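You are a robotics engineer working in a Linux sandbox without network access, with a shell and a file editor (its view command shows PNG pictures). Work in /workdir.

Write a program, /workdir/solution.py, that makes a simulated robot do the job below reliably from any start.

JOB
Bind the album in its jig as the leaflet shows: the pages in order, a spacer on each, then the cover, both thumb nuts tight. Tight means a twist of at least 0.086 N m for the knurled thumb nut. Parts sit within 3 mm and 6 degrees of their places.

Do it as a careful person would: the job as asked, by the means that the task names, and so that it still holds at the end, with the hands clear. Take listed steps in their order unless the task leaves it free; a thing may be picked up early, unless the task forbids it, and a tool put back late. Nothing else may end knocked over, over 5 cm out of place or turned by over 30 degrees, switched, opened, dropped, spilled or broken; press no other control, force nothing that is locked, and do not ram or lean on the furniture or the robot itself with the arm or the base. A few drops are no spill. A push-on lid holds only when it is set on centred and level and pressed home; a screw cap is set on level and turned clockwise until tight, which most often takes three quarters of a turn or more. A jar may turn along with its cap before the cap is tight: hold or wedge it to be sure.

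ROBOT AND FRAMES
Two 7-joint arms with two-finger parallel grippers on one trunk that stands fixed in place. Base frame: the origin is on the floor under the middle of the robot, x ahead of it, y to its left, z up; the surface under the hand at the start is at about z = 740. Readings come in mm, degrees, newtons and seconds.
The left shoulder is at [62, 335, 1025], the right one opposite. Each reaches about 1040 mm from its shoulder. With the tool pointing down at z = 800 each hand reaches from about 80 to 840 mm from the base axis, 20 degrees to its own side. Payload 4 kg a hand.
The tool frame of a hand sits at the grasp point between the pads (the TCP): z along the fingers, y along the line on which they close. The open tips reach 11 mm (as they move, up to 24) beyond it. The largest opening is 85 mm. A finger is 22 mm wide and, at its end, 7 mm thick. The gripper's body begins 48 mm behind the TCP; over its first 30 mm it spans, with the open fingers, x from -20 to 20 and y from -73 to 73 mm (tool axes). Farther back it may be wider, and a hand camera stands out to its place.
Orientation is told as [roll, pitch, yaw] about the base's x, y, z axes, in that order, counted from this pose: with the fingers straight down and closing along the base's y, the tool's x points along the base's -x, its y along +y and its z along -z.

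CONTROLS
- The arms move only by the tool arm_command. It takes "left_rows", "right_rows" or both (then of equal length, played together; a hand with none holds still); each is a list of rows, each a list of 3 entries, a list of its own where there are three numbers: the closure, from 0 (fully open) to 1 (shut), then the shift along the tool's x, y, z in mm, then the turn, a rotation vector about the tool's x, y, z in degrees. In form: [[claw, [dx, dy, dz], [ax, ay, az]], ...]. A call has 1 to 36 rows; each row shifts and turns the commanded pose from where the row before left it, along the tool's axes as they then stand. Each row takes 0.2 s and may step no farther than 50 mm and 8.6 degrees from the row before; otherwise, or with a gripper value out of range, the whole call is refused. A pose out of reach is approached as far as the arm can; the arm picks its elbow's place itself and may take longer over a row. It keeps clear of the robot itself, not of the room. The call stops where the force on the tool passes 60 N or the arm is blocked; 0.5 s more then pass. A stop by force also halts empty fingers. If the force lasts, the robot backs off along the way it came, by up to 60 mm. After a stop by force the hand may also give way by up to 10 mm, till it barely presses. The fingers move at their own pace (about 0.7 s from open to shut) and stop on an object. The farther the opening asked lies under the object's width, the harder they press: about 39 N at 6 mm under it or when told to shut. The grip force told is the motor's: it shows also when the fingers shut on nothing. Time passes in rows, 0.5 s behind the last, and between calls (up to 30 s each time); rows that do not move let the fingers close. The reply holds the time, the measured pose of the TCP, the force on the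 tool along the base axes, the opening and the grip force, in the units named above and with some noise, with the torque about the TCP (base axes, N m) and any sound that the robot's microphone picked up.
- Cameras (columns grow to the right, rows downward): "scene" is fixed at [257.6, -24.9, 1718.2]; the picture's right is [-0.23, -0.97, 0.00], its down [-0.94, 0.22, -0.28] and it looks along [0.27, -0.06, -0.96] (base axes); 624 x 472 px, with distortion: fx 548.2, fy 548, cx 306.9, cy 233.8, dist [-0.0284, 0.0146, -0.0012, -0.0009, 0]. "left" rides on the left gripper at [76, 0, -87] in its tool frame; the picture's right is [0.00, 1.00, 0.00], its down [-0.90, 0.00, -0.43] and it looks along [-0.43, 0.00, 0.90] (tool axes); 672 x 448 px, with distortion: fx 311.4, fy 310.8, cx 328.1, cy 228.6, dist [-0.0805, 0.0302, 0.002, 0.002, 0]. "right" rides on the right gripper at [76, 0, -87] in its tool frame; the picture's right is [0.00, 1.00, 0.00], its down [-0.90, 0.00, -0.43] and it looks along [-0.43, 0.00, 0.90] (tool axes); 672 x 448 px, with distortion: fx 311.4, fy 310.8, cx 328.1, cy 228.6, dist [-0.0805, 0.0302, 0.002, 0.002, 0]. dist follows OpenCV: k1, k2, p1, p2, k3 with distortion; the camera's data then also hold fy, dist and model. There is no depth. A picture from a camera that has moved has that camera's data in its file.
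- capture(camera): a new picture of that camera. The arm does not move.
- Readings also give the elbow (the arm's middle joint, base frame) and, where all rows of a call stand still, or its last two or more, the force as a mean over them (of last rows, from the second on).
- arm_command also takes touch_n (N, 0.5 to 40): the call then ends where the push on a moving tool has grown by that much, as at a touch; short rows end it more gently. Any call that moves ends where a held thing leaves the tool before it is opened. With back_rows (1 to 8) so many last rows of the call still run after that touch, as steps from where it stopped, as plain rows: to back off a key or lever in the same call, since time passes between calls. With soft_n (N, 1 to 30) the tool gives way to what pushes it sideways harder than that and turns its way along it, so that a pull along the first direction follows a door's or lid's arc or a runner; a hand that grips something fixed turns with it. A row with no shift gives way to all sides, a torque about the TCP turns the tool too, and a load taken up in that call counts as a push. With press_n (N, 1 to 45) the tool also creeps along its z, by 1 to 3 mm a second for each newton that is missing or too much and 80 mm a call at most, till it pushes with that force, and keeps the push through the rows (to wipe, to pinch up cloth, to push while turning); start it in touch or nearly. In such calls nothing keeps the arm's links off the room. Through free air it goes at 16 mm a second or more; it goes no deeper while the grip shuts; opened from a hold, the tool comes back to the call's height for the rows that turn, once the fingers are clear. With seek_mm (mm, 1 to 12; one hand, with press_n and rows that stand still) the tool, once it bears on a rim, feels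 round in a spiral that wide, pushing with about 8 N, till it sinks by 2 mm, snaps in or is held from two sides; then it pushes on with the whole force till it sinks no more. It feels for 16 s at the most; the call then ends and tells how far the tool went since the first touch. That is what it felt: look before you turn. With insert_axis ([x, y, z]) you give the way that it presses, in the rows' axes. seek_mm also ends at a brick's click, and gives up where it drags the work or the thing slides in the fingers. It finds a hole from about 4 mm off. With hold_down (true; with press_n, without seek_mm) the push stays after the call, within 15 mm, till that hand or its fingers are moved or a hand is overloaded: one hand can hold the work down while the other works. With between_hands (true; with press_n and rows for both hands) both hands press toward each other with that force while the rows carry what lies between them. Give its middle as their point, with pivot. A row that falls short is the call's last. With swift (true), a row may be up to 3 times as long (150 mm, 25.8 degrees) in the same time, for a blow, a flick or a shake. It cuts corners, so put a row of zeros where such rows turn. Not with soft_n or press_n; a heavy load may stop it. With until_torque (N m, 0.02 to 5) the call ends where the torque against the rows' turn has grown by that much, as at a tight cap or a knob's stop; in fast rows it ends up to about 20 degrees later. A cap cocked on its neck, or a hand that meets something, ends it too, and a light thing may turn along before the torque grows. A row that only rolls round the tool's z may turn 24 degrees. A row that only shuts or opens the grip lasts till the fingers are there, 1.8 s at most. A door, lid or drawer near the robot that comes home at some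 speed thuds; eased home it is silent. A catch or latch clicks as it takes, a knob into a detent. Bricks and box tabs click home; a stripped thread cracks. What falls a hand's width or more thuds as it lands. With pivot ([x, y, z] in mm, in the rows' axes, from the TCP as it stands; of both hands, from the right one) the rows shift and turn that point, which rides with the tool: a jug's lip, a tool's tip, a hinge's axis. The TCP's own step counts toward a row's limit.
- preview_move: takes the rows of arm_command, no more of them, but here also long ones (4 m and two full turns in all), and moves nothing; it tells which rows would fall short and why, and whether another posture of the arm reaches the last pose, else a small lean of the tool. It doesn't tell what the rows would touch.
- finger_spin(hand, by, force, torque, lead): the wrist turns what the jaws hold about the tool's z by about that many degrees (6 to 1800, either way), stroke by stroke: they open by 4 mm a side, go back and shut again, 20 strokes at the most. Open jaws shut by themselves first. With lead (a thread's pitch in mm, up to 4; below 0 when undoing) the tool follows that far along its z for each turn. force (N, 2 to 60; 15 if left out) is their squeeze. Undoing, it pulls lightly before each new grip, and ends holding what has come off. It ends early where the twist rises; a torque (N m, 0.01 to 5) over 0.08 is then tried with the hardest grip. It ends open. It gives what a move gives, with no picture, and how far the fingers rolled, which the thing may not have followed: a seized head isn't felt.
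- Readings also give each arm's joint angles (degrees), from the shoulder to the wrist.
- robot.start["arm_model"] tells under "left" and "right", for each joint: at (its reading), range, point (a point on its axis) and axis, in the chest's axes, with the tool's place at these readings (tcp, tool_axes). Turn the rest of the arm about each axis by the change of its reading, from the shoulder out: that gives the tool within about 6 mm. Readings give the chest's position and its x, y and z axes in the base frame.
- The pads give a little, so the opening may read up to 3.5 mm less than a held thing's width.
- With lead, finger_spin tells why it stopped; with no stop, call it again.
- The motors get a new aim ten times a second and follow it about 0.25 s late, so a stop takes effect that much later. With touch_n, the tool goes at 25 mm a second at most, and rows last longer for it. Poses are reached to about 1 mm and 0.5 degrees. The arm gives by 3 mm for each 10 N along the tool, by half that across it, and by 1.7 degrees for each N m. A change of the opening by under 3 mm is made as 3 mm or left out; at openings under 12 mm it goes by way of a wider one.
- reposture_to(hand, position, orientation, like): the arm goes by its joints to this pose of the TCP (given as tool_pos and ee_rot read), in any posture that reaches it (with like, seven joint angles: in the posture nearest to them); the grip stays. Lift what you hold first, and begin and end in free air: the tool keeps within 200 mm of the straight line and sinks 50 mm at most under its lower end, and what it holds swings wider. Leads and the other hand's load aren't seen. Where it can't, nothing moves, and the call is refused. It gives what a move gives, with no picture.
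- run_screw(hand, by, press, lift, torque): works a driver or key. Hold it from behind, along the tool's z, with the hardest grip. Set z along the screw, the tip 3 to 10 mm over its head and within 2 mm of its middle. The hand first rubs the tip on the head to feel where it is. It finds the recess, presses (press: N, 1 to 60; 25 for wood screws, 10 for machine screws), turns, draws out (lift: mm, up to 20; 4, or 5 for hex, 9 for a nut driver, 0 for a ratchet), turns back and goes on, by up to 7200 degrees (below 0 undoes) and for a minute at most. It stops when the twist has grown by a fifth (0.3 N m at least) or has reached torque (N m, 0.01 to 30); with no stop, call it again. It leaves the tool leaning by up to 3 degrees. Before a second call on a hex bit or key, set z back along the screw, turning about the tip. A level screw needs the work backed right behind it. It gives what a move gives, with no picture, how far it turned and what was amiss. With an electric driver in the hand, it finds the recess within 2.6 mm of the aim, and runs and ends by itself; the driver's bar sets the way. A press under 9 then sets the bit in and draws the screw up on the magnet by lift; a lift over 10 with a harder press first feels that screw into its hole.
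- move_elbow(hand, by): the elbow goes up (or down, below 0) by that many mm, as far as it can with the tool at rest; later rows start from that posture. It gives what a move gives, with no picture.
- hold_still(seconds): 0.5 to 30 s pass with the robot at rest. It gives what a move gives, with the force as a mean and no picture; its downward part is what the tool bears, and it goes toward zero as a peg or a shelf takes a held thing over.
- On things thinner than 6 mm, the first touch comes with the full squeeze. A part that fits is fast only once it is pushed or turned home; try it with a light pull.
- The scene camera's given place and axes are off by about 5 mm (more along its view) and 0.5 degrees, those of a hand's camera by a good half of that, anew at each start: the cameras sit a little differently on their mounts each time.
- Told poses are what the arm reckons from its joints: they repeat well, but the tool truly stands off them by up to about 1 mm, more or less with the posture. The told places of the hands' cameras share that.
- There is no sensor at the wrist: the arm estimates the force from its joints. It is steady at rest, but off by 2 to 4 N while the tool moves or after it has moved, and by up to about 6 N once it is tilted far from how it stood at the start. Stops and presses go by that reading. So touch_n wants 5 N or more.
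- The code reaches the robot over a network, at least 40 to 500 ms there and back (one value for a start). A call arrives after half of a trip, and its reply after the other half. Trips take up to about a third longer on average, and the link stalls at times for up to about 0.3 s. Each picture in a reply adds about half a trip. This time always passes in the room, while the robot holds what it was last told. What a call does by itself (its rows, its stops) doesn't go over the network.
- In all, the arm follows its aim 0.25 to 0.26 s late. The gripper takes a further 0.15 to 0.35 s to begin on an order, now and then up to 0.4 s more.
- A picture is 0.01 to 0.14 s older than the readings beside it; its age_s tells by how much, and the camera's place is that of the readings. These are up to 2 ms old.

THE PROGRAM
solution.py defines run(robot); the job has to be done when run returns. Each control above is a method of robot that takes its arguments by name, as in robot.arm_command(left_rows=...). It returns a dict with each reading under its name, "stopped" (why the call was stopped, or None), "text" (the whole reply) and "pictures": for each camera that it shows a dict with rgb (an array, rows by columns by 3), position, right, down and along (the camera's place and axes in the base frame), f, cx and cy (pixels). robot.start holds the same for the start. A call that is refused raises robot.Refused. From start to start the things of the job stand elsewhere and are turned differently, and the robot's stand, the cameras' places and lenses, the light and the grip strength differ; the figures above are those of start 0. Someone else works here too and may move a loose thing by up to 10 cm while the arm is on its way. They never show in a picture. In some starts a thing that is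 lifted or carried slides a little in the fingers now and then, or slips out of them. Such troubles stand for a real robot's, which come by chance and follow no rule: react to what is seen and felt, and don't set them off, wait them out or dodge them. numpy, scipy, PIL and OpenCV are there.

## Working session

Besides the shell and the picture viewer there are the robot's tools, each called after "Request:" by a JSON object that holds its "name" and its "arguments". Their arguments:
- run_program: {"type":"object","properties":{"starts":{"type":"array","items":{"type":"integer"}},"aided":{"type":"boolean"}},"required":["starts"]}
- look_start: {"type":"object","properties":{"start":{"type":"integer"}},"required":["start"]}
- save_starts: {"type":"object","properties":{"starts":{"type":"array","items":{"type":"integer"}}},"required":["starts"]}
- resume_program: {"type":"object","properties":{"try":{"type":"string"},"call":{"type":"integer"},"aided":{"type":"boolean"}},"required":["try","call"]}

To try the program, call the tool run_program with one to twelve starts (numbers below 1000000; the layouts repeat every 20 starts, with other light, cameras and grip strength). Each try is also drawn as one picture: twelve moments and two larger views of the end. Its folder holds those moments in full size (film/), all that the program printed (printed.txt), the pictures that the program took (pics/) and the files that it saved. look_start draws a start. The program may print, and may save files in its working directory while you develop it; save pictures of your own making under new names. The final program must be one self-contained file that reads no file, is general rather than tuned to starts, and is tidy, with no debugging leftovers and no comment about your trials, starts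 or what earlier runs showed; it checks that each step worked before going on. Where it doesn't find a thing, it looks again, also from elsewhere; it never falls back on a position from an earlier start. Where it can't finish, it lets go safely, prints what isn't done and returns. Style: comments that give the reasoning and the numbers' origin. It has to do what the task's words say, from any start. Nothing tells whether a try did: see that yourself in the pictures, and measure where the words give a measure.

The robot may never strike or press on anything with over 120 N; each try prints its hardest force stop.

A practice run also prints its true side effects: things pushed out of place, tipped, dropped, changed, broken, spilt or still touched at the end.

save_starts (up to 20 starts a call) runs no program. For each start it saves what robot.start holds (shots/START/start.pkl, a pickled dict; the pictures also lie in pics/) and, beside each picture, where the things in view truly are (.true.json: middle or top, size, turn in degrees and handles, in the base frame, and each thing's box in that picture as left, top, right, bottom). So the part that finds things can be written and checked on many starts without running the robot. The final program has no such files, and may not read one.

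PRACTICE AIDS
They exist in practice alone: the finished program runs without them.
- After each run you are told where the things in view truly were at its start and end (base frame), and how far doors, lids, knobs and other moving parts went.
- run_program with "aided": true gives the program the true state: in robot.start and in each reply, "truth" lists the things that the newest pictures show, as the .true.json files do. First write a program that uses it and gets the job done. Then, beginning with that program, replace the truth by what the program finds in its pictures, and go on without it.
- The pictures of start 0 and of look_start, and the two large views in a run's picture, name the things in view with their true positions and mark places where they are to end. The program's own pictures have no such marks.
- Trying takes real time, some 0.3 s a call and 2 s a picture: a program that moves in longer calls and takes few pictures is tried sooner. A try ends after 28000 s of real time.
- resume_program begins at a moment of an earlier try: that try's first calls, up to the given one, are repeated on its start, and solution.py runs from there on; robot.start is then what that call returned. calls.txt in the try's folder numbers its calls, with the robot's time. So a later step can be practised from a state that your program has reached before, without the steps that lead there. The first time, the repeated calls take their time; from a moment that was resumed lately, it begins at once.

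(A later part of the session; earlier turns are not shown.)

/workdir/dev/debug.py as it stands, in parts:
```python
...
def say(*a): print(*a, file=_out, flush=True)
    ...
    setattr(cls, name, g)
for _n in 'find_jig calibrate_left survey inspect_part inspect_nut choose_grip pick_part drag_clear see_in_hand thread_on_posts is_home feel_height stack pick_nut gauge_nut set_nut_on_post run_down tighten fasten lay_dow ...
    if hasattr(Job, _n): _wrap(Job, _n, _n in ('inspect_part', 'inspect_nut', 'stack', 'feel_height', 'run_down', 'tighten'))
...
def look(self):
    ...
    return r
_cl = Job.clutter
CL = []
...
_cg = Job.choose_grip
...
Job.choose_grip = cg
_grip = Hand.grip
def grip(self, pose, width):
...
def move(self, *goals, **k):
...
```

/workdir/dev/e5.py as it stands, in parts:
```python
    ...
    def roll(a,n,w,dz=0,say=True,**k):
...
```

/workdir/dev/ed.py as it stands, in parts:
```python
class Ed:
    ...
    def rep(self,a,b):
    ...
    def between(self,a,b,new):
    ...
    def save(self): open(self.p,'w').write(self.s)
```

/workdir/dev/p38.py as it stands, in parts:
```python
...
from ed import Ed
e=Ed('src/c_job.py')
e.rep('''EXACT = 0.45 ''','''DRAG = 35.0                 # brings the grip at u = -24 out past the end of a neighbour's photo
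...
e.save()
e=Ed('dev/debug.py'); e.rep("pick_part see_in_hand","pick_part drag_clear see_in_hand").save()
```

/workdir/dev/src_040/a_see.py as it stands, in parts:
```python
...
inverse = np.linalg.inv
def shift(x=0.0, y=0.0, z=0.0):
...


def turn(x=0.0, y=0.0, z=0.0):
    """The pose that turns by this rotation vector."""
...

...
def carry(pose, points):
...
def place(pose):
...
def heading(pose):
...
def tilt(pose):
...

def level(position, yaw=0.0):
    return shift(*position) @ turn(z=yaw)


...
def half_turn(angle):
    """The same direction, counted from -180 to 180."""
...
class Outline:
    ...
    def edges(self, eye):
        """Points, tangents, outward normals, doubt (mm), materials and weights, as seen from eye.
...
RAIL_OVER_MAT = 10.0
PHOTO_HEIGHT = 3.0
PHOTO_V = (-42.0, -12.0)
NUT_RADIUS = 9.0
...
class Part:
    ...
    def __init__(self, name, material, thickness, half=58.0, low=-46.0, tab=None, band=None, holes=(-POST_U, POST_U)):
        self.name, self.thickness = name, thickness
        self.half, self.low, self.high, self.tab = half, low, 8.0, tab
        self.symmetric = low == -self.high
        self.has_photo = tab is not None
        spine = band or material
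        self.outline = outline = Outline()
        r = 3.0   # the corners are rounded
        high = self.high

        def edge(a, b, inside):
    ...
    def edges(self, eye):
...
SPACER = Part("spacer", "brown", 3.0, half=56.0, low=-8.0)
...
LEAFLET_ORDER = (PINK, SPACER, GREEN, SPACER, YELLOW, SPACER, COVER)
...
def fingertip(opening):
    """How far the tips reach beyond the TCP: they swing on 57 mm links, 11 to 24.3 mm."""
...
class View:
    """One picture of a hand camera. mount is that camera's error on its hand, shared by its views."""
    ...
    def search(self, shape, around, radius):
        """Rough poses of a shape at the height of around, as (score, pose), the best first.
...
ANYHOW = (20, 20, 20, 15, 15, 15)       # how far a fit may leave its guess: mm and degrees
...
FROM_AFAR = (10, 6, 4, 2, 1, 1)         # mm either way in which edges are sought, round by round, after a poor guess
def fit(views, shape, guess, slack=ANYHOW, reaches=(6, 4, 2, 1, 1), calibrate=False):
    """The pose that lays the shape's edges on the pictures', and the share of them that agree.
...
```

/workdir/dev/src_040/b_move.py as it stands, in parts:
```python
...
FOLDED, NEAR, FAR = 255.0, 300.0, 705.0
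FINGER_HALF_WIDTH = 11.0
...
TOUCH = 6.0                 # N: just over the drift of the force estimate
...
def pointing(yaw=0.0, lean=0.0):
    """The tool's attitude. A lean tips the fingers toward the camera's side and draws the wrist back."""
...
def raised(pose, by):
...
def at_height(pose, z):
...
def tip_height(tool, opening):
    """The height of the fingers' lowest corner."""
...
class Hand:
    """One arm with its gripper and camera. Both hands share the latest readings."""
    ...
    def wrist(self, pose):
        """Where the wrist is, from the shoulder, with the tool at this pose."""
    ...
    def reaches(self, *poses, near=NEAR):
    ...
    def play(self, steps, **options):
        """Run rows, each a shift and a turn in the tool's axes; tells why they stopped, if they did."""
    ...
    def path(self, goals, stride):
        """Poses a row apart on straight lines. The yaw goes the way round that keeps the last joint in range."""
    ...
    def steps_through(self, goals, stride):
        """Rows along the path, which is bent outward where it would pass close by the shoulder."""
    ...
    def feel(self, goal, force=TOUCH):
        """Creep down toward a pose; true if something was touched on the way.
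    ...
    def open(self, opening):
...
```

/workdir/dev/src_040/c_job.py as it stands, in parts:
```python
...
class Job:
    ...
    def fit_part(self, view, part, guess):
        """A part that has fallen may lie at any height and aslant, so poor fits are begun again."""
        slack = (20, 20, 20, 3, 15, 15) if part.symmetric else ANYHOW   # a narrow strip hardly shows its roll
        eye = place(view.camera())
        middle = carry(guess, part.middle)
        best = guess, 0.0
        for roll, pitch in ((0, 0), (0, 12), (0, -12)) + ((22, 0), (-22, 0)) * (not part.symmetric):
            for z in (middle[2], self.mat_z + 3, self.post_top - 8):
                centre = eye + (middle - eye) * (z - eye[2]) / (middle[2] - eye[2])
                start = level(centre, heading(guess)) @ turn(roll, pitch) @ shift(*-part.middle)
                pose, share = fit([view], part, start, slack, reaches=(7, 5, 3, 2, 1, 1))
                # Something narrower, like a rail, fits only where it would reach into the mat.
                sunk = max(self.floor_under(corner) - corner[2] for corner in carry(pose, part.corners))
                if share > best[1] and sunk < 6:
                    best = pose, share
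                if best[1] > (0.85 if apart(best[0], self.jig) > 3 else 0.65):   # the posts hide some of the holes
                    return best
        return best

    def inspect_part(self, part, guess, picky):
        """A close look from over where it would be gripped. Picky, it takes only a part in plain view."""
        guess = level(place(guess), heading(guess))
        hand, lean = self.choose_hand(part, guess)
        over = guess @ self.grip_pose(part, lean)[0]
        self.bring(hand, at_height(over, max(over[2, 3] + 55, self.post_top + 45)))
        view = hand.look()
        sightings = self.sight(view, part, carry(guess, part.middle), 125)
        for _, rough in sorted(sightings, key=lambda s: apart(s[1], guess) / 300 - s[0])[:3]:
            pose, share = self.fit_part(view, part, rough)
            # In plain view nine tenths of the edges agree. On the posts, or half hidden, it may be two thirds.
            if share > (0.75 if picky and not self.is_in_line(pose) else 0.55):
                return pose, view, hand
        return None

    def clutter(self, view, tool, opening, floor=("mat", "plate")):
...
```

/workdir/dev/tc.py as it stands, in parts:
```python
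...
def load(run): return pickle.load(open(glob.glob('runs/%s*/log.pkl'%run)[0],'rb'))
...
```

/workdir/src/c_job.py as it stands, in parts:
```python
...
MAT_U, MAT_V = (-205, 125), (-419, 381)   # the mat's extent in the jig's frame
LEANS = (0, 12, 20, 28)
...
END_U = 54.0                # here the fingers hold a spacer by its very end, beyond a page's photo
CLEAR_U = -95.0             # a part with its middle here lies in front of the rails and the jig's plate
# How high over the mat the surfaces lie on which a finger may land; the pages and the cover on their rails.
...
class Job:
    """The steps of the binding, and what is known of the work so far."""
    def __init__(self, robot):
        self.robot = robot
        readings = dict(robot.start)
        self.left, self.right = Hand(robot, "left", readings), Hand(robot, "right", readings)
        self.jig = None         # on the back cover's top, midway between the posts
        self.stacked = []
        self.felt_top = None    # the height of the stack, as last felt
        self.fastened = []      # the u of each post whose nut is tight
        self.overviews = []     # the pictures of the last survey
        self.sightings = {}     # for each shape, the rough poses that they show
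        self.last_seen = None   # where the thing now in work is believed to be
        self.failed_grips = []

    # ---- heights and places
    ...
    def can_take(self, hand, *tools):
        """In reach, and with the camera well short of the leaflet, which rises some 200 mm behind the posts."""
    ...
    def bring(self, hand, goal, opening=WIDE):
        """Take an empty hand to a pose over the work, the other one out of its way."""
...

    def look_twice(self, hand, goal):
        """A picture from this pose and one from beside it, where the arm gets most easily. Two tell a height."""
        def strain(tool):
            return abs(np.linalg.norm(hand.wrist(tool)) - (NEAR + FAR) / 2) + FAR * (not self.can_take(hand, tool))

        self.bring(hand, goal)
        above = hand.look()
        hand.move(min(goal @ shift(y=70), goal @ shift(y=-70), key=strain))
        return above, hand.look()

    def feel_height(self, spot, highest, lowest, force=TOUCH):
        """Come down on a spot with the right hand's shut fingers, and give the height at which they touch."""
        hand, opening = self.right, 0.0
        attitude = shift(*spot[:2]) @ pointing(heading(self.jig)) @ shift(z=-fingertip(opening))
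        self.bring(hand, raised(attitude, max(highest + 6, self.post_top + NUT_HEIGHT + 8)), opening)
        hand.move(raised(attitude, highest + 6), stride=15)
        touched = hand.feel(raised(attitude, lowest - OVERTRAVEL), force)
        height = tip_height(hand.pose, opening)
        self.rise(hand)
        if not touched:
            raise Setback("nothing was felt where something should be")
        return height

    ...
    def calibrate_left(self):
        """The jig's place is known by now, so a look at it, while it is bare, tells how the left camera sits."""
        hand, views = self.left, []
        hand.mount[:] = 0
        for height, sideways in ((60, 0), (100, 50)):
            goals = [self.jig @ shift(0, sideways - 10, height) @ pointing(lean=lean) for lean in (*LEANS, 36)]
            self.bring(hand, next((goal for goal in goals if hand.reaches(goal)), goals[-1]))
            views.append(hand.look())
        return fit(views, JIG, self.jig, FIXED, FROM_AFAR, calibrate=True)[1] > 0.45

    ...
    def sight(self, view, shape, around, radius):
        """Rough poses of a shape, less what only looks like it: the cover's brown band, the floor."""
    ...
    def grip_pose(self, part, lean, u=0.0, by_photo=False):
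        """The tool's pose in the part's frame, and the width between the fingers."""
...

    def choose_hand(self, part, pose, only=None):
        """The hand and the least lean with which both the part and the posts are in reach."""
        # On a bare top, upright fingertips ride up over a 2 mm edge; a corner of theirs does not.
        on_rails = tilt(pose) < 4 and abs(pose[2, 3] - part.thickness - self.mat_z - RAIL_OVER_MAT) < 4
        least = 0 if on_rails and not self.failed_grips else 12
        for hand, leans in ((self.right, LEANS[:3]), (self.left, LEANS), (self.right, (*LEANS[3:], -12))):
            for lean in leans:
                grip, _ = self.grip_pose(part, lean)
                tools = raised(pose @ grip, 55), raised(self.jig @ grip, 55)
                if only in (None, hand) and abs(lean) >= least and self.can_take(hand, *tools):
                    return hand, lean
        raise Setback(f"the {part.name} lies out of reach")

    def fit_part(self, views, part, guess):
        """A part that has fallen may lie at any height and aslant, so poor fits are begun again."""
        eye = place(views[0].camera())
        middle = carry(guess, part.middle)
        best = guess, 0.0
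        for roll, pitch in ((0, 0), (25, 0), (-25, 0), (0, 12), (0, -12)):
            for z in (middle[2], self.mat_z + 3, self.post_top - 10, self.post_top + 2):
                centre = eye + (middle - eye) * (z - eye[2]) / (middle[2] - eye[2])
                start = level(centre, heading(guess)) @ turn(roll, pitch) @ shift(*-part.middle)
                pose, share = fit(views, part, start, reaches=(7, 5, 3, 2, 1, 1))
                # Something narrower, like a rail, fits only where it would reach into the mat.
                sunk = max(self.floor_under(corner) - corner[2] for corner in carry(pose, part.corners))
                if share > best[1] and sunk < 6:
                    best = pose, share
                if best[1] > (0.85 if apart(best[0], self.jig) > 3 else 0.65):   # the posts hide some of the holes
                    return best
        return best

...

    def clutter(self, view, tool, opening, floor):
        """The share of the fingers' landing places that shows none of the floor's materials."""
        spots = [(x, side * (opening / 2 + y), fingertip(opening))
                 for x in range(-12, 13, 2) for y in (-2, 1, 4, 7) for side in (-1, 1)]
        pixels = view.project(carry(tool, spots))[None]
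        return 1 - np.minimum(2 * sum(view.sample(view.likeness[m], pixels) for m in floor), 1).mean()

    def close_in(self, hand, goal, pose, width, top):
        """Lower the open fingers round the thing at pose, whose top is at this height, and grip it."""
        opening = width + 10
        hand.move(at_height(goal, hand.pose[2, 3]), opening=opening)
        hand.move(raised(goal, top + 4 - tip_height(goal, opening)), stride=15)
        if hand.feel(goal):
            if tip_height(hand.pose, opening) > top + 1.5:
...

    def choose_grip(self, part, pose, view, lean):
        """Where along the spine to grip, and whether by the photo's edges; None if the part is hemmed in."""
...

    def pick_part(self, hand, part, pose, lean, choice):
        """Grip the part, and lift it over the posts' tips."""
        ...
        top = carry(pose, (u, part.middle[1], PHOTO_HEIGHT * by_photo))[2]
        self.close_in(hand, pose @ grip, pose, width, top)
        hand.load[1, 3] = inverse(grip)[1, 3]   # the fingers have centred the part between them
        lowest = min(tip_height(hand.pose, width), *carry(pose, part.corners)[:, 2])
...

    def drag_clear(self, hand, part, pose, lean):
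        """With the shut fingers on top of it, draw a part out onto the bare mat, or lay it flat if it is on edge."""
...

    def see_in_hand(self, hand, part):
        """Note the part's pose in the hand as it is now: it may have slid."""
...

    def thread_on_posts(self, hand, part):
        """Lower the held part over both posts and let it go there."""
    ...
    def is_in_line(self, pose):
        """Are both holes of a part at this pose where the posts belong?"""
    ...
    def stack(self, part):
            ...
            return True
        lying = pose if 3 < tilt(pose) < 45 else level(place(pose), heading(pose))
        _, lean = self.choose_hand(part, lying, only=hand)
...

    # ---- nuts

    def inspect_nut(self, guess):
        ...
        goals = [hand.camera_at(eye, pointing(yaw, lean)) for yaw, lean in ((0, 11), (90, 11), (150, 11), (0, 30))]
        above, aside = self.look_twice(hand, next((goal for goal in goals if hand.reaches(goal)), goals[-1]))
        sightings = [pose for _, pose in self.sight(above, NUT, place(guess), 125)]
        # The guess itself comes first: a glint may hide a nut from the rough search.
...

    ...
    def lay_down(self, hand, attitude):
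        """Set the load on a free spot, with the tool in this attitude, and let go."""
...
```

View /workdir/pics/m.png

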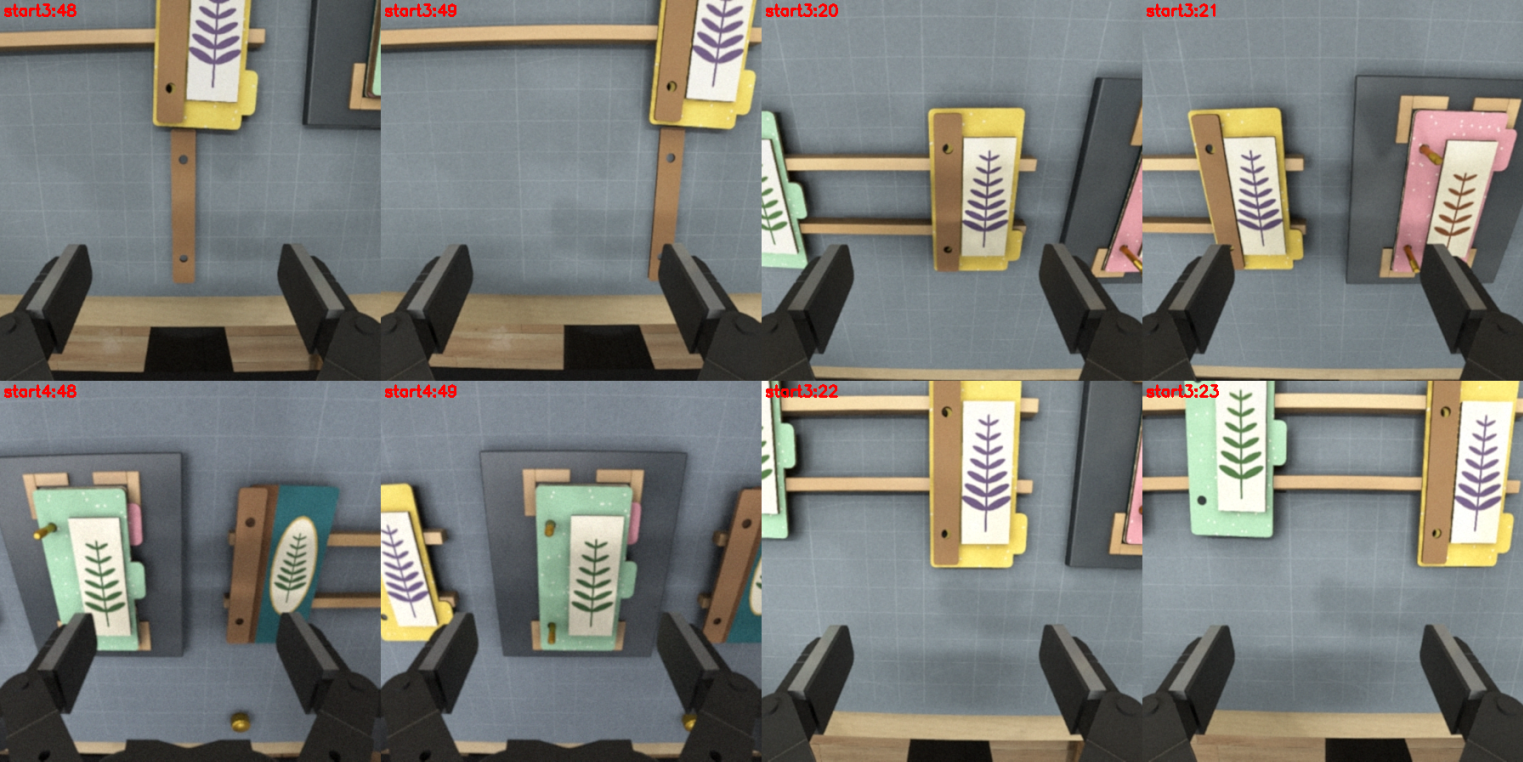

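```bash
cd /workdir && cat > dev/t40.py <<'E'
import pickle,sys,glob,numpy as np
exec(open('src/a_see.py').read())
np.set_printoptions(precision=1,suppress=True,linewidth=200)
NAMES={'pink page':'pink','green page':'green','yellow page':'yellow','spacer':'spacer','cover':'front'}
res={}
for d in sorted(glob.glob('runs/041_start*')):
    L=pickle.load(open(d+'/log.pkl','rb')); n=0
    for i in range(len(L)-1):
        a,b=L[i],L[i+1]
        if not(a['by']==b['by']=='look_twice' and abs(np.linalg.norm(a['tool'][:3,3]-b['tool'][:3,3])-70)<3 and a['n']<7): continue
        part=LEAFLET_ORDER[a['n']]
        c=[t for t in a['truth'] if t['name'].startswith(NAMES[part.name]) and np.hypot(*(np.array(t['centre'][:2])-a['tool'][:2,3]))<40]
        if not c or n>24: continue
        n+=1
        t=min(c,key=lambda t:np.hypot(*(np.array(t['centre'][:2])-a['tool'][:2,3])))
        V=[View(x['pic'],x['cit'],x['width'],x['mount']) for x in(a,b)]
        S=[p for s,p in V[0].search(part,np.array(t['centre'])+[0,0,1.5],40)]
        if not S: continue
        p1,s1=fit(V[:1],part,S[0],(20,20,20,3,15,15) if part.symmetric else ANYHOW,reaches=(7,5,3,2,1,1))
        p2,s2=fit(V,part,p1,reaches=(7,5,3,2,1,1))
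        p3,s3=fit(V,part,p1,(20,20,20,.15 if part.symmetric else 15,15,15),reaches=(7,5,3,2,1,1))
        cen=np.array([0,(part.box[2]+part.box[3])/2,.5 if part.has_photo else -1.5])
        e=[carry(p,cen)[2]-t['centre'][2] for p in(p1,p2,p3)]
        res.setdefault((part.symmetric,t['tilt']>3),[]).append([*e,s1,s2,s3,tilt(p1)-t['tilt'],tilt(p2)-t['tilt'],tilt(p3)-t['tilt']])
for k,r in res.items():
    r=np.array(r); r=r[r[:,3]>.55]; print('spacer' if k[0] else 'page','tilted' if k[1] else 'flat',len(r))
    for q in(2,15,50,85,98): x=np.percentile(r,q,axis=0); print('  ',q,'dz',x[:3],'share',(x[3:6]*100).round(),'dtilt',x[6:])
E
timeout 550 python3 dev/t40.py
```

```text
page flat 42
   2 dz [-0.2 -0.2 -0.2] share [89. 89. 89.] dtilt [-0.1  0.1  0.1]
   15 dz [0.7 0.2 0.2] share [92. 92. 92.] dtilt [0.3 0.2 0.2]
   50 dz [1.  0.5 0.5] share [98. 95. 95.] dtilt [0.4 0.3 0.3]
   85 dz [1.3 0.9 0.9] share [100. 100. 100.] dtilt [0.8 0.6 0.6]
   98 dz [1.4 1.1 1.1] share [100. 100. 100.] dtilt [1.3 0.7 0.7]
spacer flat 53
   2 dz [ 0.3 -1.1 -0.6] share [56. 33. 33.] dtilt [0.3 0.7 0.1]
   15 dz [ 1.   0.  -0.1] share [73. 77. 77.] dtilt [0.7 1.5 0.3]
   50 dz [1.8 0.7 0.6] share [97. 95. 96.] dtilt [1.2 3.8 0.6]
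   85 dz [10.4  2.4  2.8] share [100.  99.  99.] dtilt [5.4 8.1 1.6]
   98 dz [34.6 35.  35. ] share [100. 100. 100.] dtilt [23.2 31.  21.1]
spacer tilted 21
   2 dz [-11.9  -1.7  -9.7] share [71. 73. 50.] dtilt [-19.9  -5.1 -17.4]
   15 dz [-1.5 -0.7 -1.2] share [82. 82. 78.] dtilt [-10.8  -0.3 -11.4]
   50 dz [ 0.3 -0.1 -0.6] share [90. 97. 91.] dtilt [-3.4  1.7 -3. ]
   85 dz [4.5 0.6 0.1] share [99. 99. 99.] dtilt [3.6 4.  0.3]
   98 dz [9.1 3.1 3.5] share [100. 100.  99.] dtilt [6.4 8.5 3.2]
page tilted 29
   2 dz [-0.3 -0.8 -0.8] share [86. 92. 92.] dtilt [-0.7 -0.6 -0.6]
   15 dz [-0.  -0.4 -0.4] share [94. 94. 94.] dtilt [-0.4 -0.3 -0.3]
   50 dz [0.2 0.2 0.2] share [97. 97. 97.] dtilt [-0.   0.1  0.1]
   85 dz [1.  0.6 0.6] share [100. 100. 100.] dtilt [0.3 0.5 0.5]
   98 dz [1.3 0.7 0.7] share [100. 100. 100.] dtilt [0.7 0.9 0.9]
```

```bash
cd /workdir && python3 - <<'E'
import sys; sys.path.insert(0,'dev')
from ed import Ed
old=open('dev/src_040/c_job.py').read()
e=Ed('src/c_job.py')
e.between('CLEAR_U = -95.0','EXACT = ','''PUSH = 70.0                 # brings the grip at u = -24 out past the jig's plate, and twice that the whole part
ALBUM_V = (-54.0, 8.0)      # from the tabs to the spine
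''')
e.between('    def look_twice(','    def feel_height(','''    def look_aside(self, hand):
        """A picture from beside the last one, for the two to tell a height; on the side that is easier to reach."""
        def strain(tool):
            return abs(np.linalg.norm(hand.wrist(tool)) - (NEAR + FAR) / 2) + FAR * (not self.can_take(hand, tool))

        hand.move(min(hand.pose @ shift(y=70), hand.pose @ shift(y=-70), key=strain))
        return hand.look()

''')
e.rep('''        above, aside = self.look_twice(hand, next((goal for goal in goals if hand.reaches(goal)), goals[-1]))
''','''        self.bring(hand, next((goal for goal in goals if hand.reaches(goal)), goals[-1]))
        above, aside = hand.look(), self.look_aside(hand)
''')
e.rep('''    def choose_hand(self''','''    def is_as_laid_out(self, part, pose):
        """Does the part lie on the rails, with nothing gone wrong so far?"""
        height = pose[2, 3] - part.thickness - self.mat_z
        return tilt(pose) < 4 and abs(height - RAIL_OVER_MAT) < 4 and not self.failed_grips

    def choose_hand(self''')
e.rep('''        on_rails = tilt(pose) < 4 and abs(pose[2, 3] - part.thickness - self.mat_z - RAIL_OVER_MAT) < 4
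        least = 0 if on_rails and not self.failed_grips else 12
''','''        least = 0 if self.is_as_laid_out(part, pose) else 12
''')
i=old.index('    def fit_part('); j=old.index('    def clutter(')
blk=old[i:j].replace("self.post_top - 8):","self.post_top - 10, self.post_top + 2):")
blk=blk.replace('''                return pose, view, hand
        return None
''','''                if part is SPACER and not (self.is_in_line(pose) or self.is_as_laid_out(part, pose)):
                    pose = self.refit_spacer(hand, view, pose)
                return pose, view, hand
        return None

    def refit_spacer(self, hand, view, pose):
        """The height and the roll of a fallen spacer take a second picture. Its wall feigns up to 8 degrees."""
        both, share = fit([view, self.look_aside(hand)], SPACER, pose, reaches=FROM_AFAR)
        if share < 0.55:
            return pose
        return both if abs(roll(both)) > 8 else both @ turn(x=-roll(both))
''')
e.between('    def fit_part(','    def clutter(',blk)
e.rep('''    def close_in(self, hand, goal, pose, width, top):
        """Lower the open fingers round the thing at pose, whose top is at this height, and grip it."""
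        opening = width + 10
''','''    def close_in(self, hand, goal, pose, width, top, spare=10):
        """Lower the open fingers round the thing at pose, whose top is at this height, and grip it."""
        opening = width + spare
''')
e.between('    def choose_grip(','    def pick_part(','''    def grip_costs(self, part, pose, view, lean):
        """How poor each grip is; 1 is a blocked finger. A grip is its u, and whether it is by the photo's edges."""
        # A finger may land on what lies lower than the part's top. But on a tab of the stack
        # it would lever that page off the posts.
        height = carry(pose, part.middle)[2] - self.mat_z
        loose = [other.material for other in LEAFLET_ORDER[len(self.stacked):] if other is not SPACER]
        floor = ["mat"] + ["plate"] * (height > 8) + loose * (part is SPACER and height > 11)
        costs = {(0, True): 0.5} if part.has_photo else {}   # needs no room, but the pads hold little of it
        for u in (0, -8, 8, -16, 16, -24, 24) + (END_U * np.sign(lean),) * (part is SPACER):
            grip, width = self.grip_pose(part, lean, u)
            astride_tab = part.has_photo and 4 < abs(u - part.tab) < 28
            leaning = abs(roll(pose)) > 15   # then its lower edge is down on the floor
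            blocked = min(3 * self.clutter(view, pose @ grip, width + 10, floor) + astride_tab + leaning, 1)
            costs[u, False] = blocked + abs(u) / 120
        return costs

''')
e.rep('''        self.close_in(hand, pose @ grip, pose, width, top)
        hand.load[1, 3] = inverse''','''        # Beside the photo, the outer finger has a margin of only 4 mm to land on.
        self.close_in(hand, pose @ grip, pose, width, top, spare=4 if by_photo else 10)
        hand.load[1, 3] = inverse''')
e.between('    def drag_clear(','    def see_in_hand(','''    def plan_push(self, hand, part, pose):
        """The shut fingers' pose behind a part's far end and their way along it, or None if there is no way."""
        middle = carry(pose, part.middle)
        u, v, _ = carry(inverse(self.jig), middle)
        outward = 6 * np.sign(v - np.mean(ALBUM_V))
        # The fingers, 13 mm thick a side higher up, must pass by the album, and the part must stay on the mat.
        if ALBUM_V[0] - 11 < v + outward < ALBUM_V[1] + 11 or u - PUSH - part.half < MAT_U[0] - 20:
            return None
        along = level(middle, heading(self.jig) + half_turn(2 * (heading(pose) - heading(self.jig))) / 2)
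        way = -(PUSH + 4) * along[:3, 0]
        foot = min(corner[2] for corner in carry(pose, part.corners) if (corner - middle) @ way < 0)
        for lean in LEANS:
            tool = along @ shift(part.half + 4 + FINGER_HALF_WIDTH, outward) @ pointing(lean=lean)
            tool = tool @ shift(z=-fingertip(0))
            tool = raised(tool, foot - 2 - tip_height(tool, 0))
            if self.can_take(hand, tool, raised(tool, 60), shift(*way) @ tool):
                return tool, way
        return None

    def push(self, hand, pose, start, way):
        """Push the part at this pose out from whatever hems it in, toward the bare front of the mat."""
        self.failed_grips.append(None)
        hand.move(at_height(start, hand.pose[2, 3]), opening=0.0)
        hand.move(raised(start, 20), stride=15)
        hand.feel(start)
        start = raised(hand.pose, 0.5)
        hand.play(hand.steps_through([start, shift(*way) @ start], 5.0), touch_n=2 * TOUCH)
        self.last_seen = shift(*0.7 * (place(hand.pose) - place(start))) @ pose   # it may have stayed behind

''')
e.between('        lying = pose if 3 <','    # ---- nuts','''        if not 3 < tilt(pose) < 60:
            pose = level(place(pose), heading(pose))
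        _, lean = self.choose_hand(part, pose, only=hand)
        costs = self.grip_costs(part, pose, view, lean)
        choice = min(costs, key=lambda c: costs[c] + 0.6 * self.failed_grips.count(c))
        # A push comes before a blocked grip. Each grip that has failed speaks for it, and each push against it.
        push = self.plan_push(hand, part, pose)
        if push and 0.7 + 0.25 * (2 * self.failed_grips.count(None) - len(self.failed_grips)) < costs[choice]:
            self.push(hand, pose, *push)
            return False
        self.pick_part(hand, part, pose, lean, choice)
        if abs(choice[0]) < END_U:
            self.thread_on_posts(hand, part)
        else:
            self.lay_down(hand, self.jig @ inverse(hand.load))   # where it can be taken by its middle
        return False

''')
e.rep("        self.failed_grips = []\n","        self.failed_grips = []  # in this step; None stands for a push\n")
e.save()
a=Ed('src/a_see.py')
a.rep('''def level(position''','''def roll(pose):
    """How far a part leans about its long axis."""
    return np.degrees(np.arcsin(pose[2, 1]))


def level(position''')
a.rep("PHOTO_V = (-42.0, -12.0)","PHOTO_V = (-43.0, -11.0)   # with 1 mm to spare, as a finger may catch the page's edge at -46 instead")
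a.rep("        self.name, self.thickness = name, thickness\n","        self.name, self.material, self.thickness = name, material, thickness\n")
a.save()
d=Ed('dev/debug.py')
d.rep("inspect_nut choose_grip pick_part drag_clear","inspect_nut pick_part push")
d.between("_cl = Job.clutter","_grip = Hand.grip","""_cg = Job.grip_costs
def cg(self, part, pose, *a):
    r = _cg(self, part, pose, *a); say('   costs', [round(float(x), 1) for x in r.values()]); return r
Job.grip_costs = cg
""")
d.save()
E
grep -n "roll" src/*.py | grep -v "#\|\"\"\"" 
```

```text
src/a_see.py:64:def roll(pose):
src/b_move.py:117:            swing = half_turn(roll + tool_yaw(goal) - yaw) - roll
src/b_move.py:118:            roll += swing
src/c_job.py:252:        for roll, pitch in ((0, 0), (0, 12), (0, -12)) + ((22, 0), (-22, 0)) * (not part.symmetric):
src/c_job.py:255:                start = level(centre, heading(guess)) @ turn(roll, pitch) @ shift(*-part.middle)
src/c_job.py:287:        return both if abs(roll(both)) > 8 else both @ turn(x=-roll(both))
```

```bash
cd /workdir && sed -i 's/^def roll(pose)/def bank(pose)/' src/a_see.py && sed -i 's/abs(roll(both))/abs(bank(both))/; s/-roll(both)/-bank(both)/; s/abs(roll(pose))/abs(bank(pose))/; s/if not 3 < tilt(pose) < 60:/if tilt(pose) < 3:/' src/c_job.py && cat > dev/t41.py <<'E'
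"""nominal grip costs over the logged normal runs"""
import pickle,sys,glob,numpy as np
for f in 'a_see','b_move','c_job': exec(open(f'src/{f}.py').read())
np.set_printoptions(precision=2,suppress=True,linewidth=200)
R=[]
for d in sorted(glob.glob('runs/03[46]_start*'))[int(sys.argv[1])::2]:
    L=pickle.load(open(d+'/log.pkl','rb')); done=set()
    for a in L:
        if a['by']!='inspect_part' or a['n']>6 or a['n'] in done: continue
        done.add(a['n']); part=LEAFLET_ORDER[a['n']]
        job=Job.__new__(Job); job.jig=a['jig']; job.stacked=list(LEAFLET_ORDER[:a['n']]); job.failed_grips=[]
        V=View(a['pic'],a['cit'],a['width'],a['mount'])
        c=carry(a['tool'],[0,0,55]); c[2]=job.jig[2,3]
        S=job.sight(V,part,c,60)
        if not S: continue
        pose,sh=job.fit_part(V,part,S[0][1])
        lean=round(180-tilt(a['tool'])); ok=job.is_as_laid_out(part,pose)
        pose=level(place(pose),heading(pose))
        C=job.grip_costs(part,pose,V,lean); k=min(C,key=C.get)
        R.append(C[k])
        if C[k]>.3 or k!=(0,False) or not ok: print(d[5:],part.name,lean,k,np.array(list(C.values())),ok,'%.2f'%sh)
print(np.percentile(R,[50,90,99,100]),len(R))
E
(timeout 560 python3 dev/t41.py 0 > /tmp/a0 & timeout 560 python3 dev/t41.py 1 > /tmp/a1; wait); cat /tmp/a0 /tmp/a1
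```

```text
Traceback (most recent call last):
  File "/workdir/dev/t41.py", line 19, in <module>
    C=job.grip_costs(part,pose,V,lean); k=min(C,key=C.get)
  File "<string>", line 314, in grip_costs
TypeError: can't multiply sequence by non-int of type 'numpy.bool'
Traceback (most recent call last):
  File "/workdir/dev/t41.py", line 19, in <module>
    C=job.grip_costs(part,pose,V,lean); k=min(C,key=C.get)
  File "<string>", line 314, in grip_costs
TypeError: can't multiply sequence by non-int of type 'numpy.bool'
```

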